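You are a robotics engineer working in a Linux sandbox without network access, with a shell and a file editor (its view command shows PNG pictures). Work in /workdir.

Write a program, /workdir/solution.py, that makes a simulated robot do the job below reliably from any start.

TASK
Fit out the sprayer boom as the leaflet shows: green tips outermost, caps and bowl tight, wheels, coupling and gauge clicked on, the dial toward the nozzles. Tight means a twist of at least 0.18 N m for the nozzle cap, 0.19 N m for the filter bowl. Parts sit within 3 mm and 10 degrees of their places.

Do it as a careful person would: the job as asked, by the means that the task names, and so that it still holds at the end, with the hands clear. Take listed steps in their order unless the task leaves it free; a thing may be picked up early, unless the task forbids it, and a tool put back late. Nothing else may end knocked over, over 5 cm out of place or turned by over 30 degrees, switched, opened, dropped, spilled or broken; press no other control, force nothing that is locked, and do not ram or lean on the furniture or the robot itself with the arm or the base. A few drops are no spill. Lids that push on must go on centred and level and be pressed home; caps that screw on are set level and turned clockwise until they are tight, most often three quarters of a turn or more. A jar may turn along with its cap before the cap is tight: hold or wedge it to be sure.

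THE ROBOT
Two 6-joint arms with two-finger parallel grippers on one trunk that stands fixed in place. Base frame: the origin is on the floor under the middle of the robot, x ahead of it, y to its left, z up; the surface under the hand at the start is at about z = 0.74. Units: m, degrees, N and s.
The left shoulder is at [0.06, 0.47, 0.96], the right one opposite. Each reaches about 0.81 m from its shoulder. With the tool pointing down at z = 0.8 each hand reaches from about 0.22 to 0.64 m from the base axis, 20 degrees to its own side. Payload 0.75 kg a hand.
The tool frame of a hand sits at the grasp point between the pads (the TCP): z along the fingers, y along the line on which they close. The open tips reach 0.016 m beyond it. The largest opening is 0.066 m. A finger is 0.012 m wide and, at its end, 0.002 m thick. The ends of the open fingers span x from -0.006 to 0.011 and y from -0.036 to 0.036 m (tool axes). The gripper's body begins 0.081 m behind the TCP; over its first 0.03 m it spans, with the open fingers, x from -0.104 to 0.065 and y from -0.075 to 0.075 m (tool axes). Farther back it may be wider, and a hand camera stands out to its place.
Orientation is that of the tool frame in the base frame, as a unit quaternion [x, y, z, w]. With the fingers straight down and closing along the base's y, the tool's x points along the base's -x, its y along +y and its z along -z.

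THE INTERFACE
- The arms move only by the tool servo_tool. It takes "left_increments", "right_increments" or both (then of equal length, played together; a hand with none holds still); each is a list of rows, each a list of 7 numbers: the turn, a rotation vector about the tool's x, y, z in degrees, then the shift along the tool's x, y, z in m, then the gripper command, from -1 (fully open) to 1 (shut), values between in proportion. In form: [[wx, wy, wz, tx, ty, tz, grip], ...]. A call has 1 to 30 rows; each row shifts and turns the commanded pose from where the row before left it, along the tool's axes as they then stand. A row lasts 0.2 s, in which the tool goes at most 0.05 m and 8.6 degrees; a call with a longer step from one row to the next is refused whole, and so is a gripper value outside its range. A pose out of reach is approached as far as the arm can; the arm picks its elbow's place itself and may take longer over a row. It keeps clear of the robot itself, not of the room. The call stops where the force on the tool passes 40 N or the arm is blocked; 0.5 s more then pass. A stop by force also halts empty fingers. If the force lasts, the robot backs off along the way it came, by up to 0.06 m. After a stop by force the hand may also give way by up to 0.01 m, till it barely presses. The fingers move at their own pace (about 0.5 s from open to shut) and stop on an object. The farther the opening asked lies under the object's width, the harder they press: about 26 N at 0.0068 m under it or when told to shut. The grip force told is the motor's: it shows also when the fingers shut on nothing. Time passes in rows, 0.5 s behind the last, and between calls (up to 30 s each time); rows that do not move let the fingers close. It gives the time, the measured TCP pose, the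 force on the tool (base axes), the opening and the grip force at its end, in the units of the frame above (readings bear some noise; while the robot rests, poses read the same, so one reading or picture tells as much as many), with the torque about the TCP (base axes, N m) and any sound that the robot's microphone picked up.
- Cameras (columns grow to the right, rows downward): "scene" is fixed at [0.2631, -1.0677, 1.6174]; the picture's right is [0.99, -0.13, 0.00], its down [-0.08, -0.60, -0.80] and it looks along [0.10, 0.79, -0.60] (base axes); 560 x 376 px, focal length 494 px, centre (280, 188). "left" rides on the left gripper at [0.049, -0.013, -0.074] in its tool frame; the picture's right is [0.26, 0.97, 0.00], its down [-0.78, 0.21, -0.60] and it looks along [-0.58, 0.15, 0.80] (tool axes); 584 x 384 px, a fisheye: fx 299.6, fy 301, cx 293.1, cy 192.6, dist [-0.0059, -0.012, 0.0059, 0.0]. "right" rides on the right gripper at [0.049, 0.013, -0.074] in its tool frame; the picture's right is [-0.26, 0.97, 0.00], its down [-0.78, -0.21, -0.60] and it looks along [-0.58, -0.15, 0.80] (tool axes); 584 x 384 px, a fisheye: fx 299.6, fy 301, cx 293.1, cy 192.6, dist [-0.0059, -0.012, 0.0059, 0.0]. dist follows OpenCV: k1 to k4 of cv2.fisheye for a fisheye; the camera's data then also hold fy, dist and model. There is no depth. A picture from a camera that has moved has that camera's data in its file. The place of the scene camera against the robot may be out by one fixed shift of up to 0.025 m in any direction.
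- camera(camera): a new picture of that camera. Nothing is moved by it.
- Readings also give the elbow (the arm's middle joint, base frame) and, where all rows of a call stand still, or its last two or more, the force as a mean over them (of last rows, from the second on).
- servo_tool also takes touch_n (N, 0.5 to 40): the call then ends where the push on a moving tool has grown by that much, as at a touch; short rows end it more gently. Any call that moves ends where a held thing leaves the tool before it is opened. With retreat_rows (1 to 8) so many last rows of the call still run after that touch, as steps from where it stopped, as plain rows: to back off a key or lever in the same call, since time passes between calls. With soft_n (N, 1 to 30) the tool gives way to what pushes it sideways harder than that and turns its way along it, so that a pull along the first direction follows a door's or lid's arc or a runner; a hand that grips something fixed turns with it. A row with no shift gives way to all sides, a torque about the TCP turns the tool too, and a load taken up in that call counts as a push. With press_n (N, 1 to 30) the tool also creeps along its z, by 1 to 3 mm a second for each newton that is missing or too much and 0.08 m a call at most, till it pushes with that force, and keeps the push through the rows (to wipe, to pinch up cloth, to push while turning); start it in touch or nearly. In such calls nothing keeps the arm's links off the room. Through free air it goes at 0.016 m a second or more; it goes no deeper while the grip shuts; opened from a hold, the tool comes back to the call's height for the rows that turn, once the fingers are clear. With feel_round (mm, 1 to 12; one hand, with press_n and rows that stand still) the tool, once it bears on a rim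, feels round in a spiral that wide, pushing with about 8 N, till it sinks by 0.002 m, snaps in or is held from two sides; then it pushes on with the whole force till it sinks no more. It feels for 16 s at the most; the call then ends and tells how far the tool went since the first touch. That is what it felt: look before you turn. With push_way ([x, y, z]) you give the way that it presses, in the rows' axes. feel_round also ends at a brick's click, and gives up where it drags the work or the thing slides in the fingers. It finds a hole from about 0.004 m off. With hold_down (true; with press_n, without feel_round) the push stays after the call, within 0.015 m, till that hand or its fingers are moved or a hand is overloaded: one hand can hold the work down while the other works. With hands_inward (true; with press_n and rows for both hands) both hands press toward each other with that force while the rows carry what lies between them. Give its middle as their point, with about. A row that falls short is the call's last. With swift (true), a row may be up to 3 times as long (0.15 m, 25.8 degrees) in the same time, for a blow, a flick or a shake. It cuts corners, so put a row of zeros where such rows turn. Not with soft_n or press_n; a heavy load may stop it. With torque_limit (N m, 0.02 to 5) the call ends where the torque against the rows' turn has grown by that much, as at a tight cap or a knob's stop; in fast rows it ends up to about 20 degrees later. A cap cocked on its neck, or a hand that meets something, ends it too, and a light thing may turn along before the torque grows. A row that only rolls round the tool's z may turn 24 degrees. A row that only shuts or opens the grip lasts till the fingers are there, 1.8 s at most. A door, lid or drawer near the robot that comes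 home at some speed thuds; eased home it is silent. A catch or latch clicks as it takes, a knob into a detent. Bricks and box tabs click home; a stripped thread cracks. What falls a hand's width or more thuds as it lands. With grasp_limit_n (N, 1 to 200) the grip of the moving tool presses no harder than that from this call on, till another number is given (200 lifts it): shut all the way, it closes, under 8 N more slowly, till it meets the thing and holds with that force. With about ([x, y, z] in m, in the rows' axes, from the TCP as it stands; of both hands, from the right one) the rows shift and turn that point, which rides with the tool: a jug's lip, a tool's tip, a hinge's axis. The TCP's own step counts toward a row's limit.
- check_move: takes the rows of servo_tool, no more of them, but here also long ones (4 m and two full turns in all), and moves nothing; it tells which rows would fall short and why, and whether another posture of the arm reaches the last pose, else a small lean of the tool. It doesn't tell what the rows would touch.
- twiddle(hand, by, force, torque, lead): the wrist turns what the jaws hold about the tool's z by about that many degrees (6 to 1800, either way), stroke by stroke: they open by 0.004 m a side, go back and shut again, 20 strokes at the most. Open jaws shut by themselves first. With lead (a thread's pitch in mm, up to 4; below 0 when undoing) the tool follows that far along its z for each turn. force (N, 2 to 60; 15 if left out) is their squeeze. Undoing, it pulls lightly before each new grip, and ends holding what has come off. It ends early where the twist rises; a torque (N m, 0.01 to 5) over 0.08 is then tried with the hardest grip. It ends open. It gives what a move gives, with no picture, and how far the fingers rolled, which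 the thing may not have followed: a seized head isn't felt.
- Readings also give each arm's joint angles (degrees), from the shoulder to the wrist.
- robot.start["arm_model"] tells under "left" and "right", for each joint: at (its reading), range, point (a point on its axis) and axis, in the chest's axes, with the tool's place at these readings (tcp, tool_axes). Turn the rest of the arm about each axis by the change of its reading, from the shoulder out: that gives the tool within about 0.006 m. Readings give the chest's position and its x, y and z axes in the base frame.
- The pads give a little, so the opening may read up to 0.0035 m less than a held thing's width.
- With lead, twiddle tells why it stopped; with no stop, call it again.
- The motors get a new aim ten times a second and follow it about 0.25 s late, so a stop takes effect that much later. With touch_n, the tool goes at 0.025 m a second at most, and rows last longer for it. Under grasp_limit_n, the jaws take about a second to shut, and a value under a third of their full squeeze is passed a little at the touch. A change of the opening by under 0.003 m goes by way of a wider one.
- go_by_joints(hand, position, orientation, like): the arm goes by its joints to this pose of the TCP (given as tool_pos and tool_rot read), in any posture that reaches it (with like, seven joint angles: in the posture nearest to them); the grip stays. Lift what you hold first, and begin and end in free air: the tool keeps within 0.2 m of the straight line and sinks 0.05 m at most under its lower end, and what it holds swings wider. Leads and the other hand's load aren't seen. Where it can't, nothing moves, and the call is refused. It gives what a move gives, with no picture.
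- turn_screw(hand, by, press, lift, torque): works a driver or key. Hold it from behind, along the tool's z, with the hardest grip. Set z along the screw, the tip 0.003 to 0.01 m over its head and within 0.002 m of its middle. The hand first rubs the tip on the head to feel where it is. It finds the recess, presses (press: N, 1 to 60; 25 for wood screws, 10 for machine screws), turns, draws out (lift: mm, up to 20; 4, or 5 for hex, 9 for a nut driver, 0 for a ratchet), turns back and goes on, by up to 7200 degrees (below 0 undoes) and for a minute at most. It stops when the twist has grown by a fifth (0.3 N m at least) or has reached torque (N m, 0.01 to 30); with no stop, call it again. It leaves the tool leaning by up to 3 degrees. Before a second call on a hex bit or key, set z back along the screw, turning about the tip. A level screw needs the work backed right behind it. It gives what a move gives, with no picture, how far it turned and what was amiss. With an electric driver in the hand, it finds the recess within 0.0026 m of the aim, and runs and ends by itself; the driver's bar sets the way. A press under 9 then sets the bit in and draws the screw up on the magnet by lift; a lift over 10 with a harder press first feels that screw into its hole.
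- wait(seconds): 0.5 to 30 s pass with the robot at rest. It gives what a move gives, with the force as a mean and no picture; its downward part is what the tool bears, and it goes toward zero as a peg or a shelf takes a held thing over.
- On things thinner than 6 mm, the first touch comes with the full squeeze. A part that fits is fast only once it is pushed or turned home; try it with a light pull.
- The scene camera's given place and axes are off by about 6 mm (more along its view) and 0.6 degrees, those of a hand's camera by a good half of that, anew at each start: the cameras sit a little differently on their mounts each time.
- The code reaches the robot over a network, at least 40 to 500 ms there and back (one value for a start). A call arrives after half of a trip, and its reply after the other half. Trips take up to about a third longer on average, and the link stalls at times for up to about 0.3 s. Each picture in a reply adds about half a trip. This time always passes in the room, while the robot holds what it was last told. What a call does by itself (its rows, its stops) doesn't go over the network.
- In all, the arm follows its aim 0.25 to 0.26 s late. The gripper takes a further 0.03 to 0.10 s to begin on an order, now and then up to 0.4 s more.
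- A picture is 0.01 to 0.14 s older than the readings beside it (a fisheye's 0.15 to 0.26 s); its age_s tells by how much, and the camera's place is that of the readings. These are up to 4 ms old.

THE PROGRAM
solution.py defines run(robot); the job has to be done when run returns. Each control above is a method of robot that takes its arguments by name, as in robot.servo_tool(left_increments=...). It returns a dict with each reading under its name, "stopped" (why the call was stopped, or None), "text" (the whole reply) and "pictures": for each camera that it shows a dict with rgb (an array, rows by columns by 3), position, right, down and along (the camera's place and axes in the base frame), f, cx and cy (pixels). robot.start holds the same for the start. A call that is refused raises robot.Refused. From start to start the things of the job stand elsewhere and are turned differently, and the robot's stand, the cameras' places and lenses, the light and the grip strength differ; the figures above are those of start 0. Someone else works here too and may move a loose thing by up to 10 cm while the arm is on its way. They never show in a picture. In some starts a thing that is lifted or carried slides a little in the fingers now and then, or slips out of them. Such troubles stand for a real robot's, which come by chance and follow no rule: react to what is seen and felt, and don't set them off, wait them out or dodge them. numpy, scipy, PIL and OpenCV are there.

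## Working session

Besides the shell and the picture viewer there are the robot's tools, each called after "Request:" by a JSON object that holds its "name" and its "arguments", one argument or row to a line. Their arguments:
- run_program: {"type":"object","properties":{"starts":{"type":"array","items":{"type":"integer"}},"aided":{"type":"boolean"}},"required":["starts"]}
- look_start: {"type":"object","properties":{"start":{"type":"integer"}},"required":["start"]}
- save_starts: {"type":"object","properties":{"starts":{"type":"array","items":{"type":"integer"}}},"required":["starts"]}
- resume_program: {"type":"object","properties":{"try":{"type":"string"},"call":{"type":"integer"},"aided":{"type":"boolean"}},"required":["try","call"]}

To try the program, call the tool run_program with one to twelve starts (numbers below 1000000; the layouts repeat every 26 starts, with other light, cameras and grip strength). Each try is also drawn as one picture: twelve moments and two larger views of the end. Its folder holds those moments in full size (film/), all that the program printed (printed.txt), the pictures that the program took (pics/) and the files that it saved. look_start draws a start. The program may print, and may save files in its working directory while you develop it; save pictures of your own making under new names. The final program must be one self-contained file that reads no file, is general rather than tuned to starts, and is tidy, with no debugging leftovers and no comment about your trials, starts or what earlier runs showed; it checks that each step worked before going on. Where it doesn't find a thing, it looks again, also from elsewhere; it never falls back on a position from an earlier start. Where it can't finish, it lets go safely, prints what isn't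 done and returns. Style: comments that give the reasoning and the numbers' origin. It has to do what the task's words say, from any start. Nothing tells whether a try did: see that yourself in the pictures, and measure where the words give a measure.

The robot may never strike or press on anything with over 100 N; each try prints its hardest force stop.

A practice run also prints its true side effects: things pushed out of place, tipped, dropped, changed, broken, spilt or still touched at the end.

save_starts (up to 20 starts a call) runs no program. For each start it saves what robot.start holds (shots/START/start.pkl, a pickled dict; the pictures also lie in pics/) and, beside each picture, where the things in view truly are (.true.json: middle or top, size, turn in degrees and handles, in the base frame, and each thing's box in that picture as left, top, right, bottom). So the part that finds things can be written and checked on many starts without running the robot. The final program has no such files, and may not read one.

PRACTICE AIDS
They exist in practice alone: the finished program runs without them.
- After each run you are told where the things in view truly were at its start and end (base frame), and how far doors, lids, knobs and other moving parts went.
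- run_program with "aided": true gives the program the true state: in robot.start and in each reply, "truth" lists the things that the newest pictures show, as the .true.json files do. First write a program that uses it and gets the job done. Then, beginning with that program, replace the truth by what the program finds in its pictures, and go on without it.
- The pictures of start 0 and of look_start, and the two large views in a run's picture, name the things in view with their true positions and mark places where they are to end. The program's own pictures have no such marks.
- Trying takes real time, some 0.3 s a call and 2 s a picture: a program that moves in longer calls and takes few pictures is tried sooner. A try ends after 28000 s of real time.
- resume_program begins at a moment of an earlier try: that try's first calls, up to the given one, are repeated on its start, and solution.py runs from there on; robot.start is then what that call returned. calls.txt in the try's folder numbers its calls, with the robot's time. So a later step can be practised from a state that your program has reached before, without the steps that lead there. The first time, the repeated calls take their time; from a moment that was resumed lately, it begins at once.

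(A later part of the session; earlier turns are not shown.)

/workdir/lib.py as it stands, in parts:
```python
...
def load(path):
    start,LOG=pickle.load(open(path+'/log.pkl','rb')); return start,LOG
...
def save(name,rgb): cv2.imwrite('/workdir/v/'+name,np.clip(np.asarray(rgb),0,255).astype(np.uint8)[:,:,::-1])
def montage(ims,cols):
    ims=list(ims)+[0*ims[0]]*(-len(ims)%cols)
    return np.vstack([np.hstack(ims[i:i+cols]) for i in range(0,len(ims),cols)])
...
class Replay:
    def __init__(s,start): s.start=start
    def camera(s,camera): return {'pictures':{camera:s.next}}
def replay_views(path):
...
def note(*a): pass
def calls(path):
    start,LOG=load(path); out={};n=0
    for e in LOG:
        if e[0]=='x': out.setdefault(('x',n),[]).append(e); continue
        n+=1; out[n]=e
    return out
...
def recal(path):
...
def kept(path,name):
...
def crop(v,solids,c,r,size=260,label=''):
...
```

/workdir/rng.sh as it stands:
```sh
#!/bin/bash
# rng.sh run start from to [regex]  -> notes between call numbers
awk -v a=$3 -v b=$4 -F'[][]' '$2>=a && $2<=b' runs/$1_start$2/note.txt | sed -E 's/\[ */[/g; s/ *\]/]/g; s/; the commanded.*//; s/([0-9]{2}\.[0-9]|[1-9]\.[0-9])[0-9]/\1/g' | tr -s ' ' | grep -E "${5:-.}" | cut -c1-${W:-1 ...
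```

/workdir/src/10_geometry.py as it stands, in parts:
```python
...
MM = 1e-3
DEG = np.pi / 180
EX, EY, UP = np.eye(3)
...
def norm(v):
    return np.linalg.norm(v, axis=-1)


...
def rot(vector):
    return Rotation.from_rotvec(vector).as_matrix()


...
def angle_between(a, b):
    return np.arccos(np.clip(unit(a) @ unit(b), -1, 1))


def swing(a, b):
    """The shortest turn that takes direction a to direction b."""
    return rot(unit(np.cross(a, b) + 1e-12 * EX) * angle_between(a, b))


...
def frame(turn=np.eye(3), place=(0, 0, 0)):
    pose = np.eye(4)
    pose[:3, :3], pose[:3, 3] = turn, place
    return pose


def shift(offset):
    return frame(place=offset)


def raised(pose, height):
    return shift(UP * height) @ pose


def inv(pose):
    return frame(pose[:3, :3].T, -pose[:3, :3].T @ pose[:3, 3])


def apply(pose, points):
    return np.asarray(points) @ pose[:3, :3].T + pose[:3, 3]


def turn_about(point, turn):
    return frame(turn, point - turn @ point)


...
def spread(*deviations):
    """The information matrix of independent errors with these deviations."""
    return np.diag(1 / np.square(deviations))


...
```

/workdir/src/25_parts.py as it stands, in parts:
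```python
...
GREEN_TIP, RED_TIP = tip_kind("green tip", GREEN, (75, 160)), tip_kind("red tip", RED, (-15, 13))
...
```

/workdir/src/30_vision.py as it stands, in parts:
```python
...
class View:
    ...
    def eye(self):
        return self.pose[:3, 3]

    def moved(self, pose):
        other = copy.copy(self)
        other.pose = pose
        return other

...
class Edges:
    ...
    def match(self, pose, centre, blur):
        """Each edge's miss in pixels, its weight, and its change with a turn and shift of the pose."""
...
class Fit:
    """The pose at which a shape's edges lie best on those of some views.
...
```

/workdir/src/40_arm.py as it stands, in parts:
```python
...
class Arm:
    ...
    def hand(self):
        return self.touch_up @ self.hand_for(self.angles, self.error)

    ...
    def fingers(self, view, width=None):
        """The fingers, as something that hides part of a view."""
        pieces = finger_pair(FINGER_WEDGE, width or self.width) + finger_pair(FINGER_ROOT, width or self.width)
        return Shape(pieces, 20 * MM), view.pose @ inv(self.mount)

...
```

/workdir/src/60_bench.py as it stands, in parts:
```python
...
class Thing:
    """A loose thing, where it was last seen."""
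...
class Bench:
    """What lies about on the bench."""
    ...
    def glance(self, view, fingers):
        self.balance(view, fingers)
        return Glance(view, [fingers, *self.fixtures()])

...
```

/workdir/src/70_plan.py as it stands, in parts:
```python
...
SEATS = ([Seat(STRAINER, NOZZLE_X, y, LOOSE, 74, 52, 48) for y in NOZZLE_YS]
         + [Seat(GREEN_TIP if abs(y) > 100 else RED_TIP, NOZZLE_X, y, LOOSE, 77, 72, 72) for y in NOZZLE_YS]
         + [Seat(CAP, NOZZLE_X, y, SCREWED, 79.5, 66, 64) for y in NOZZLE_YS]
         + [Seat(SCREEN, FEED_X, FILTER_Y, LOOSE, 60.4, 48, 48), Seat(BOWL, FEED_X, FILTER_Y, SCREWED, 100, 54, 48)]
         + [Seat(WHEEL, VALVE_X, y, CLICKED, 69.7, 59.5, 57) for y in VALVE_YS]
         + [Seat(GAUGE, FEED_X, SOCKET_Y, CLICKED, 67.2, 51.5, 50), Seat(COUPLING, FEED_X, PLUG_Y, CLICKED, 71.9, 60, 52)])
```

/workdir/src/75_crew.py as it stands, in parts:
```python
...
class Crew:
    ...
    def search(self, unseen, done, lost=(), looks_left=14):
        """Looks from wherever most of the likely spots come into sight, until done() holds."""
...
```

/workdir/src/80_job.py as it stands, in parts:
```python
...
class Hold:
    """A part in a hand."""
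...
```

```bash
cd /workdir && export OMP_NUM_THREADS=1 && cat >> lib.py <<'E'
def held_cases(path):
    "each Hold.look of a run: call, kind, view, arm, width, prior and fitted pose in the hand, true tilt, boom"
    arms,B,V=recal(path); C=calls(path); K={k.name:k for k in Bench.KINDS}; out=[]
    vec=lambda tag,b: np.array([float(x) for x in re.search(tag+r' \[([^]]*)\]',b).group(1).split()])
    for b in open(path+'/note.txt'):
        if ' held ' in b and 'dfoot' in b:
            n=int(b[1:b.index(']')]); e=C['x',n][0]; arm,v=V[n]; v=v.moved(e[1]); hand=e[1]@inv(arm.mount); new=inv(hand)@e[2][0][1]
            old=frame(rot(vec('drot',b)*DEG).T@new[:3,:3],new[:3,3]-vec('dfoot',b)*MM); t=re.search(r'tilt (\d+)',b)
            out.append((n,K[e[2][0][0]],v,arm,float(re.search(r' w ([\d.]+)',b).group(1))*MM,old,new,int(t.group(1)) if t else -1,B))
    return out
E
cat > c7.py <<'E'
from lib import *
rows=[]
for s in sys.argv[1:]:
    for n,kind,view,arm,w,old,new,tilt,B in held_cases('runs/012_start'+s):
        bench=Bench(B); hand=view.pose@inv(arm.mount); shape=kind.shape; fing=arm.fingers(view,w)
        first=min(i for i,q in enumerate(SEATS) if q.kind is kind); first=4 if 'tip' in kind.name else first
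        bench.fitted={q:Thing(q.kind,q.pose(B.pose)) for q in SEATS[:first]}
        g=bench.glance(view,fing); views=[(view,g.scene)]
        if abs(angle_between((hand@old)[:3,2],UP)/DEG-tilt)>4: continue
        def cands(in_hand):
            pinch,axis=apply(in_hand,UP*kind.pinch),in_hand[:3,2]
            pose=hand@shift(-EY*pinch[1])@turn_about(pinch,swing(axis,axis*[1,0,1]))@in_hand
            axes=np.kron(np.eye(2),hand[:3,:3].T); axes[:3,:3]=np.cross(hand[:3,1],pose[:3,2]),hand[:3,1],pose[:3,2]
            belief=axes.T@spread(2*DEG,4*DEG,6*DEG,1.5*MM,.5*MM,1.5*MM)@axes; o=[]
            for turn,drop in ((0,0),(0,5),(0,10),(18,2),(-18,2),(40,2),(-40,2)):
                f=Fit(views,shape,raised(turn_about(apply(hand,pinch),rot(hand[:3,1]*turn*DEG))@pose,-drop*MM),belief,(12,6,3),UP*kind.pinch)
                o.append((inv(hand)@f.pose,f.share,f.count,*g.match(shape,f.pose)[:3],norm(apply(f.pose,shape.centre)-view.eye)))
            return o
        base=cands(old); ref=base[0][0]; rng=np.random.default_rng(n); pinch=apply(ref,UP*kind.pinch)
        turn,drop=[(0,4),(0,8),(12,2),(-12,2),(25,3),(-25,3)][rng.integers(6)]
        pert=inv(hand)@raised(hand@turn_about(pinch,rot(EY*turn*DEG))@ref,drop*MM)
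        rows.append((s,n,kind.name,old,ref,base,(turn,drop),pert,cands(pert)))
pickle.dump(rows,open('held_%s.pkl'%sys.argv[1],'wb'))
E
(time python3 c7.py 6 7) 2>&1 | tail -4 & (python3 c7.py 9 10 11); wait
```

```text
real	0m1.144s
user	0m0.961s
sys	0m0.153sTraceback (most recent call last):
  File "/workdir/c7.py", line 4, in <module>
    for n,kind,view,arm,w,old,new,tilt,B in held_cases('runs/012_start'+s):
                                            ~~~~~~~~~~^^^^^^^^^^^^^^^^^^^^
  File "/workdir/lib.py", line 90, in held_cases
    arms,B,V=recal(path); C=calls(path); K={k.name:k for k in Bench.KINDS}; out=[]
             ~~~~~^^^^^^
  File "/workdir/lib.py", line 53, in recal
    arms,V=replay_views(path); B=Boom(arms); C=calls(path); ns=[n for n in C if isinstance(n,int) and C[n][0]=='camera']
           ~~~~~~~~~~~~^^^^^^
  File "/workdir/lib.py", line 25, in replay_views
    a=A[e[1]['camera']]; rb.next=pic(e); out.append((a,a.look()))
                                                       ~~~~~~^^
  File "/workdir/src/40_arm.py", line 135, in look
    self._listen(reply["text"])
                 ~~~~~^^^^^^^^
KeyError: 'text'
```

```bash
cd /workdir && export OMP_NUM_THREADS=1 && sed -i "s/def camera(s,camera): return {'pictures'/def camera(s,camera): return {'text':'','pictures'/" lib.py && { (time python3 c7.py 6 7) 2>&1 | tail -4 & (python3 c7.py 9 10 11); wait; }
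cat > c8.py <<'E'
from lib import *
R=pickle.load(open('held_6.pkl','rb'))+pickle.load(open('held_9.pkl','rb'))
def wrong(p,ref): return norm((p-ref)[:3,3])>2.5*MM or angle_between(p[:3,2],ref[:3,2])>6*DEG
print(len(R))
S={'share':lambda c:c[1],'count':lambda c:c[2],'area':lambda c:c[3]/c[6]**2,'like':lambda c:c[4],'a*s':lambda c:c[3]/c[6]**2*c[1],'a*s.3':lambda c:c[3]/c[6]**2*c[1]**.3,'a*c.5':lambda c:c[3]/c[6]**2*c[2]**.5,'l*c':lambda c:c[4]*c[2],'l*s':lambda c:c[4]*c[1]}
for name,f in S.items():
    o=[]
    for m in (1.05,1.15,1.3,1.5,2,99):
        def pick(cs):
            b=max(cs[1:],key=f); return b[0] if f(b)>m*max(f(cs[0]),1e-9) else cs[0][0]
        o.append('%d/%d'%(sum(wrong(pick(r[5]),r[4]) for r in R),sum(wrong(pick(r[8]),r[4]) for r in R)))
    print(name,o)
print('unreachable',sum(all(wrong(c[0],r[4]) for c in r[8]) for r in R))
E
python3 c8.py
```

```text
real	1m12.796s
user	1m11.103s
sys	0m1.036s
221
share ['25/34', '19/39', '6/46', '2/60', '0/76', '0/93']
count ['13/18', '5/23', '3/40', '0/54', '0/71', '0/93']
area ['2/35', '0/57', '0/66', '0/74', '0/87', '0/91']
like ['28/45', '4/52', '1/65', '0/79', '0/90', '0/91']
a*s ['17/19', '10/28', '3/38', '2/51', '0/61', '0/91']
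a*s.3 ['3/22', '1/41', '0/56', '0/64', '0/78', '0/91']
a*c.5 ['6/17', '2/30', '0/48', '0/58', '0/68', '0/91']
l*c ['16/14', '6/15', '3/31', '2/42', '0/59', '0/91']
l*s ['25/26', '16/29', '6/40', '4/47', '1/61', '0/91']
unreachable 3
```

```bash
cd /workdir && export OMP_NUM_THREADS=1 && cat >> c8.py <<'E'
f=S['a*s.3']
for r in R:
    for tag,cs in (('FALSE',r[5]),('miss',r[8])):
        b=max(cs[1:],key=f); p=b if f(b)>1.08*f(cs[0]) else cs[0]
        if wrong(p[0],r[4]): print(tag,*r[:3],r[6] if tag=='miss' else '',round(f(b)/f(cs[0]),2),((p[0]-r[4])[:3,3]/MM).round(),round(angle_between(p[0][:3,2],r[4][:3,2])/DEG))
import collections
for k in set(r[2] for r in R): print(k,np.percentile([r[5][0][1] for r in R if r[2]==k],[0,50]),np.percentile([r[5][0][4] for r in R if r[2]==k],[0,50]))
E
python3 c8.py | tail -n +12
```

```text
miss 6 161 strainer (-25, 3) 1.06 [-7.  0. -2.] 17
miss 6 185 strainer (0, 8) 1.07 [ 2. -1. -5.] 1
miss 6 187 strainer (-12, 2) 1.07 [-2. -1. -1.] 6
miss 6 206 strainer (-12, 2) 1.07 [-3.  1. -1.] 8
miss 6 210 strainer (0, 8) 1.06 [ 2.  1. -4.] 1
miss 6 235 green tip (25, 3) 1.12 [2. 0. 4.] 19
miss 6 292 red tip (-25, 3) 1.02 [-2. -0. -2.] 15
miss 6 324 green tip (12, 2) 1.07 [ 3. -0. -2.] 13
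miss 6 951 filter bowl (25, 3) 1.33 [ 3.  1. -2.] 8
miss 7 103 strainer (-12, 2) 1.03 [-2. -1. -1.] 6
miss 7 105 strainer (0, 8) 1.13 [ 1. -0. -3.] 1
miss 7 124 strainer (-25, 3) 1.03 [-10.   0.  -6.] 25
FALSE 7 152 green tip  1.11 [-4.  2.  3.] 22
miss 7 152 green tip (25, 3) 1.18 [-2.  1. -0.] 13
miss 7 176 red tip (0, 8) 1.61 [ 0. -0. -4.] 8
miss 7 262 cap (25, 3) 1.04 [ 2.  0. -1.] 15
miss 7 626 cap (25, 3) 1.03 [ 1. -0.  0.] 6
miss 9 55 strainer (-25, 3) 1.03 [-8. -0. -3.] 18
miss 9 224 red tip (25, 3) 0.99 [ 5.  0. -2.] 21
FALSE 9 291 green tip  1.19 [-5. -1.  2.] 32
miss 9 291 green tip (0, 4) 1.11 [-2. -0. -0.] 15
miss 9 812 cap (25, 3) 1.05 [ 1.  0. -1.] 7
miss 10 54 strainer (0, 8) 1.73 [ 1. -0. -2.] 0
miss 10 215 red tip (-25, 3) 1.05 [-1.  0. -2.] 12
miss 10 302 cap (25, 3) 1.01 [ 1. -0. -1.] 10
miss 11 54 strainer (0, 8) 1.06 [ 2. -1. -5.] 1
miss 11 169 strainer (-25, 3) 1.28 [ 3.  1. -2.] 7
miss 11 216 red tip (-25, 3) 1.04 [-1.  0. -3.] 11
miss 11 367 cap (25, 3) 1.03 [ 1. -0. -1.] 6
miss 11 369 cap (25, 3) 1.02 [ 1.  0. -1.] 7
miss 11 577 filter bowl (12, 2) 1.06 [ 3. -0. -2.] 9
miss 11 721 gauge (-12, 2) 1.0 [-10.  -0.   1.] 12
miss 11 723 gauge (25, 3) 1.24 [-14.   0.   1.] 15
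red tip [0.33 0.43] [0.85 0.95]
gauge [0.52 0.59] [0.33 0.55]
filter bowl [0.4  0.44] [0.61 0.74]
strainer [0.34 0.44] [0.19 0.62]
green tip [0.2 0.4] [0.6  0.77]
cap [0.4  0.52] [0.11 0.87]
coupling [0.37 0.45] [0.64 0.8 ]
filter screen [0.53 0.61] [0.37 0.46]
valve wheel [0.48 0.58] [0.83 0.92]
```

```bash
cd /workdir && export OMP_NUM_THREADS=1 && W=150 ./rng.sh 012 11 280 680 'SEAT|twist|pick' | sed -E 's/F \[[^]]*\] //' | head -70; cat b13.py
```

```text
[287] SEAT cap at 150 mm along the boom 1 t 656.7
[287] pick cap [0.33 0.28 0.75] left direct 0.5 pitch 6.0
[307] twist 0.12 72 sum 142 T [0.33, 0.21, 0.1] w 29.6 foot [-2.7 1.0 -1.6]
[315] twist 0.12 90 sum 154 T [0.15, -0.13, -0.07] w 29.6 foot [-0.28 -0.42 2.5]
[322] twist 0.12 91 sum 154 T [-0.07, 0.24, -0.06] w 30.0 foot [-1.2 -0.79 -0.51]
[330] twist 0.2 91 sum 244 T [0.05, -0.14, -0.06] w 30.0 foot [0.14 0.6 -0.64]
[338] twist 0.3 91 sum 336 T [-0.09, -0.13, -0.1] w 30.0 foot [-0.67 0.82 -1.1]
[346] twist 0.45 91 sum 430 T [0.33, -0.06, 0.06] w 30.4 foot [-0.4 1.3 -0.28]
[357] SEAT cap at 50 mm along the boom 1 t 819.4
[357] pick cap [0.33 -0.12 0.75] right direct 0.6 pitch 12.0
[376] twist 0.3 61 sum 119 T [-0.14, 0.19, 0.08] w 29.3 foot [0.11 0.66 -0.03]
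[384] twist 0.3 84 sum 205 T [-0.25, 0.12, -0.31] w 29.3 foot [-3.4 -1.1 -1.6]
[391] twist 0.3 53 sum 226 T [-0.03, 0.01, -0.3] w 29.6 foot [-1.5 -0.16 -0.03]
[396] SEAT cap at -50 mm along the boom 1 t 918.4
[396] pick cap [0.3 0.14 0.75] right direct 1.2 pitch 24.0
[416] twist 0.3 91 sum 180 T [-0.06, 0.13, 0.11] w 30.0 foot [0.48 -0.06 3.]
[426] twist 0.3 91 sum 348 T [0.19, -0.3, -0.06] w 29.3 foot [-0.42 -4.4 -0.66]
[434] twist 0.3 91 sum 392 T [0.2, 0.14, 0.31] w 30.4 foot [-1.0 1.6 -1.4]
[439] SEAT cap at -150 mm along the boom 1 t 1033.8
[439] pick cap [0.37 0.2 0.75] left relay 0.2 pitch 6.0
[457] pick cap [0.32 -0.01 0.75] right direct 0.5 pitch 6.0
[481] twist 0.12 91 sum 180 T [-0.07, 0.29, 0.1] w 29.6 foot [0.32 0.26 1.4]
[488] twist 0.12 59 sum 210 T [0.0, -0.11, -0.31] w 29.6 foot [-1.1 0.55 0.53]
[497] twist 0.12 91 sum 273 T [-0.05, 0.02, 0.13] w 29.6 foot [-3.1 -6.5 -1.3]
[504] twist 0.2 91 sum 275 T [-0.04, -0.05, -0.28] w 30.0 foot [-0.25 -0.58 -0.19]
[512] twist 0.3 91 sum 347 T [-0.16, -0.14, -0.04] w 28.9 foot [-3.9 -7.8 -1.4]
[520] twist 0.45 91 sum 437 T [0.0, -0.04, -0.13] w 30.0 foot [-0.35 -0.25 -1.1]
[528] twist 0.7 91 sum 529 T [0.0, 0.04, 0.08] w 30.4 foot [0.15 0.28 -1.6]
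[536] twist 1.0 91 sum 622 T [-0.06, 0.04, 0.15] w 30.4 foot [0.05 0. -1.6]
[547] SEAT filter screen at 42 mm along the boom 1 t 1291.2
[547] pick filter screen [0.31 -0.2 0.77] right direct 0.6 pitch 18.0
[568] SEAT filter bowl at 42 mm along the boom 1 t 1336.7
[568] pick filter bowl [0.35 -0.33 0.77] right direct 1.0 pitch 24.0
[589] twist 0.12 13 sum 18 T [0.09, -0.05, -0.09] w 41.0 foot [0.1 0.21 5.8]
[595] twist 0.12 28 sum 126 T [0.19, -0.13, 0.1] w 41.7 foot [-0.16 0.34 4.0]
[603] twist 0.12 28 sum 234 T [0.01, 0.08, 0.1] w 41.3 foot [0.35 0.19 2.4]
[609] twist 0.12 28 sum 240 T [0.04, -0.06, -0.12] w 41.3 foot [-1.2 2.5 2.8]
[615] twist 0.12 28 sum 298 T [-0.24, 0.01, -0.09] w 41.0 foot [0.5 1.2 4.2]
[621] twist 0.2 27 sum 402 T [-0.14, 0.17, 0.12] w 41.0 foot [0.9 -0.09 2.8]
[627] twist 0.3 27 sum 506 T [0.16, 0.04, 0.11] w 41.7 foot [1.0 0.06 4.0]
[633] twist 0.45 28 sum 614 T [0.19, 0.0, 0.09] w 41.0 foot [2.1 -0.16 2.3]
[639] twist 0.7 28 sum 722 T [-0.26, 0.11, 0.11] w 42.1 foot [2.6 -0. 4.0]
[645] twist 1.0 28 sum 830 T [0.06, -0.16, 0.1] w 41.7 foot [2.2 0.3 2.1]
[656] SEAT valve wheel at 100 mm along the boom 1 t 1534.2
[656] pick valve wheel [0.44 -0.51 0.75] right direct 0.9 pitch 24.0
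[680] SEAT valve wheel at -100 mm along the boom 1 t 1582.1
[680] pick valve wheel [0.39 -0.42 0.75] right direct 0.2 pitch 0.0
from lib import *
K={k.name:k for k in Bench.KINDS}
def world(s):
    arms,B,V=calibrated(s); be=Bench(B); T=truth(s); f=f'runs/007_start{s}/things.pkl'
    if not os.path.exists(f):
        for i in (2,13,3,14):
            if be.leaflet_edges<60: be.find_leaflet(V[i][1],V[i][0].fingers(V[i][1]))
        for vi,(a,v) in enumerate(V): be.notice(be.glance(v,a.fingers(v)))
        for th in be.things:
          if any(t['tilt']>50 and norm(t['centre']-th.centre)<.02 for t in T):
            G=[be.glance(v,a.fingers(v)) for a,v in V if v.shows(v.project(th.centre),20)]
            th.pose=max((upright(*th.centre[:2],y*DEG,be.ground(th.centre))@th.kind.rests[1] for y in range(0,360,10)),key=lambda p:sum(g.match(th.kind.shape,p,4)[0] for g in G))
        pickle.dump(([p for _,p in be.leaflet],[(t.kind.name,t.pose) for t in be.things]),open(f,'wb'))
    l,t=pickle.load(open(f,'rb')); be.leaflet=[(LEAFLET,p) for p in l]; be.things=[Thing(K[n],p) for n,p in t]
    return arms,B,be,V
if __name__=='__main__':
  for s in map(int,sys.argv[1:]):
    arms,B,be,V=world(s); t0=time.time(); o=[]
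    for seat in SEATS:
        th=max((t for t in be.things if t.kind is seat.kind),key=lambda t:t.centre[1],default=None)
        if th is None: o.append('NONE '+seat.name); continue
        if not th.standing: o.append('LYING%s%s'%(th.pose[:3,2],(apply(inv(B.pose),th.centre)/MM).round()))
        for i in range(5):
            try: m,d=Planner(arms,be,th,seat).best()
            except Trouble: o.append('FAIL '+seat.name+str((apply(inv(B.pose),th.centre)/MM).round())); break
            if not d or m.cost>2.5 or i: o.append('%s%s %s %.1f p%d'%(th.kind.name[:3],'' if d else '-R%d'%(np.arccos(m.end[2,2]*.99999)/DEG),m.arm.side[0],m.cost,m.grasp.pitch/DEG))
            th.pose=m.end
            if d: break
        be.things.remove(th); th.pose=seat.pose(B.pose); be.fitted[seat]=th
    print(s,round(time.time()-t0),'s',' | '.join(o))
```

```bash
cd /workdir && export OMP_NUM_THREADS=1
W=170 ./rng.sh 012 10 596 700 'SEAT|pick|held|push|stir|REVIEW|TROUBLE|boom' | sed -E 's/pinch \[[^]]*\] //' | head -48; python3 -c "
from lib import *
ims=[]
for s,k,ns in ((6,RED_TIP,range(303,307)),(6,GREEN_TIP,range(372,376)),(7,GREEN_TIP,range(235,239))):
    for n,v,p in kept('runs/012_start%d'%s,k.name):
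        if n in ns: ims.append(crop(v,[(k.shape,p)],apply(p,k.shape.centre),.045,300,'%d/%d'%(s,n)))
save('a.png',montage(ims,3))
"
```

```text
[596] pick cap [0.32 0.41 0.75] left relay 0.6 pitch 6.0
[606] held 0.53 w 29.3 dfoot [0.08 0.11 -0.28] drot [1.0 1.7 0.92] TRUE [-1.6 3.3 -0.4] z[24. 44.] tilt 0 yaw 83
[608] boom 0.56 232 [0.92 -0.93 0.75] [-0.06 -0.05 0.12]
[608] held 0.55 w 29.3 dfoot [-1.2 0.13 1.4] drot [0.04 -3.8 0.72] TRUE [-1.3 6.5 0.6] z[4. 26.] tilt 4 yaw -1
[611] push foot [0.5 -1.7 0.03] goal -3.0 F [-0.6, 1.0, 7.1] w 29.3
[614] pick cap [0.32 0. 0.75] right direct 0.5 pitch 0.0
[620] boom 0.66 643 [0.67 -2.3 -0.46] [0.02 0.3 -0.25]
[625] boom 0.66 440 [0.01 -0.16 -0.62] [0.1 -0.21 -0.02]
[625] held 0.53 w 29.3 dfoot [-0.17 -1.5 0.65] drot [0.93 -1.1 -0.04] TRUE [0.4 6.7 0.] z[22. 42.] tilt 0 yaw 1
[628] boom 0.59 763 [-0.04 -0.41 0.27] [-0.15 -0.26 -0.07]
[628] held 0.42 w 29.3 dfoot [0.74 -0.1 -0.89] drot [1.4 1.0 0.83] TRUE [0.1 6.3 0.1] z[106. 127.] tilt 2 yaw 126
[631] push foot [0.5 0.67 20.0] goal 12.3 F [-5.2, -4.2, 14.4] w 29.3
[632] stir foot [0.19 0.02 20.3] goal 20.0 F [3.5, 2.0, 6.0] w 29.3
[633] push foot [0.22 0.36 20.1] goal 12.3 F [-5.3, -5.6, 12.6] w 29.3
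[636] boom 0.58 757 [0.42 -0.07 -0.08] [0.03 -0.02 0.01]
[636] held 0.41 w 29.3 dfoot [0.04 0.06 -0.13] drot [-0.08 -0.1 -0.2] TRUE [-0.1 6.1 0.1] z[104. 125.] tilt 2 yaw 127
[639] push foot [1.0 0.72 20.2] goal 12.5 F [-0.4, -2.4, 15.0] w 29.3
[640] stir foot [-0.4 -0.62 20.5] goal 20.2 F [5.3, 2.5, 6.4] w 29.3
[641] push foot [-0.39 -0.37 20.3] goal 12.5 F [-4.5, -5.3, 13.1] w 29.3
[644] boom 0.59 772 [-0.3 0.09 -0.09] [-0.02 0.02 -0.01]
[644] held 0.42 w 29.0 dfoot [-0.09 -0.13 0.2] drot [0.16 0.03 0.04] TRUE [-0. 6.3 0.4] z[103. 124.] tilt 3 yaw 126
[647] push foot [-0.89 0.69 19.7] goal 11.9 F [-5.0, -1.8, 12.5] w 29.0
[648] stir foot [-0.97 0.5 20.0] goal 19.7 F [3.2, 3.0, 4.2] w 29.0
[649] push foot [-0.79 0.68 19.8] goal 12.0 F [-3.8, -3.8, 13.5] w 29.0
[652] boom 0.6 790 [-0.11 -0.23 0.3] [-0. -0.02 -0.04]
[652] held 0.43 w 29.0 dfoot [0.22 0.24 -0.31] drot [-0.46 0.32 -0.17] TRUE [0.3 6.4 0.5] z[104. 125.] tilt 2 yaw 127
[655] push foot [0.22 1.0 20.1] goal 12.3 F [-1.1, 0.0, 14.5] w 29.0
[656] stir foot [-0.86 0.07 20.7] goal 20.1 F [2.4, 1.9, 5.0] w 29.0
[657] push foot [-0.75 0.26 20.3] goal 12.7 F [-2.3, -3.4, 14.8] w 29.0
[658] TROUBLE the cap at -50 mm along the boom does not go on
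[662] push foot [0.18 -0.5 1.1] goal -3.0 F [-5.5, -6.5, 9.2] w 29.0
[667] boom 0.56 840 [-0.58 -1.5 -0.9] [-0.05 -0.66 -0.06]
[667] REVIEW cap at -50 mm along the boom 1 (array([-0.08, 0.02, 2.1]), 1) home True fast False TRUE [0.3 6.1 1.6] z[65. 84.] tilt 0 yaw -174
[667] SEAT cap at -50 mm along the boom 3 t 1648.5
[669] boom 0.58 907 [0.7 -0.83 0.97] [-0.13 -0.12 -0.08]
[677] boom 0.63 484 [-0.79 -1.7 -0.67] [0.01 -0.48 0.05]
[687] boom 0.58 1143 [-0.08 -0.18 0.67] [-0.18 -0.42 -0.1]
[687] REVIEW cap at -50 mm along the boom 1 (array([0.02, 0.07, 0.24]), 1) home True fast True TRUE [0.3 6.1 -0.4] z[64. 83.] tilt 0 yaw 90
[687] SEAT cap at -150 mm along the boom 1 t 1707.4
[687] pick cap [0.35 -0.09 0.75] right direct 0.4 pitch 0.0
[691] boom 0.66 602 [0.46 -2.7 -0.02] [0.04 -0.17 -0.21]
[696] boom 0.65 351 [-0.07 0.17 0.26] [0.08 0.09 0.05]
[696] held 0.53 w 29.3 dfoot [-0.56 0.35 0.05] drot [0.23 -1.6 -0.38] TRUE [0.5 7.4 0.] z[23. 42.] tilt 0 yaw 2
[699] boom 0.57 456 [-0.88 -0.09 0.8] [-0.12 -0.55 -0.23]
[699] held 0.49 w 29.3 dfoot [1.1 0.31 -1.2] drot [-0.2 2.3 0.25] TRUE [0.9 6.8 0.7] z[106. 127.] tilt 2 yaw 161
```

View /workdir/v/a.png

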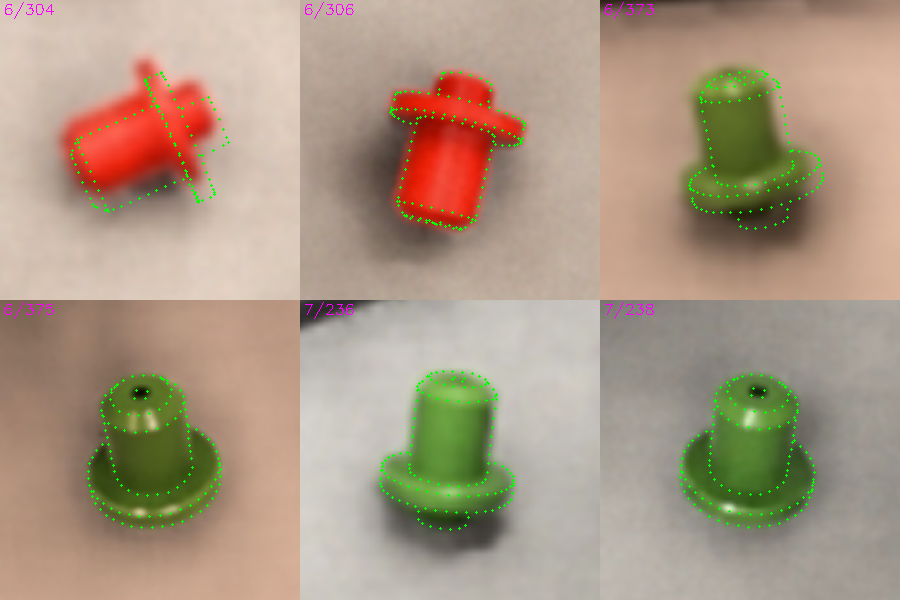

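```bash
cd /workdir && python3 - <<'E'
import re,numpy as np
free=[];o=[]
for s in (6,7,9,10,11):
    for l in open(f'runs/012_start{s}/note.txt'):
        m=re.search(r'(push|over) foot \[([^]]*)\] goal (\S+) F \[([^]]*)\]',l)
        if m:
            z=float(m[2].split()[2]); g=float(m[3]); F=float(m[4].split(',')[2])
            if m[1]=='over': free.append((z-g,F))
            elif g in(-3,-6): o.append((s,int(g),round(z-g,1),F))
free=np.array(free); print(np.percentile(free,[1,10,50,90,99],axis=0).T); print(o)
E
```

```text
[[-1.5319 -0.983  -0.06    0.73    1.3778]
 [-2.378  -1.13    0.9     2.1     6.313 ]]
[(6, -3, 0.6, 2.0), (6, -6, 3.4, 6.9), (6, -3, 2.2, 1.0), (6, -3, 1.3, 7.2), (6, -6, 4.1, 13.8), (6, -3, 3.0, 6.3), (6, -3, -1.4, 1.3), (6, -6, -0.7, 2.5), (6, -3, 4.4, 7.5), (6, -3, 4.6, 5.2), (7, -3, 0.5, 1.0), (7, -6, 1.0, 2.6), (9, -3, 2.6, 3.3), (9, -3, 1.9, 5.3), (9, -3, 1.6, 3.6), (9, -3, 2.1, 5.4), (9, -3, 2.4, 6.8), (10, -3, 0.9, 4.3), (10, -6, 4.1, 7.2), (10, -3, 2.2, 4.7), (10, -3, 3.5, 5.7), (10, -3, 3.0, 7.1), (10, -3, 4.2, 9.2), (11, -3, 2.7, 5.0), (11, -3, 1.4, 3.8), (11, -6, 4.2, 6.6), (11, -3, 3.1, 3.1), (11, -3, 2.2, 1.2), (11, -3, 5.3, 5.7)]
```

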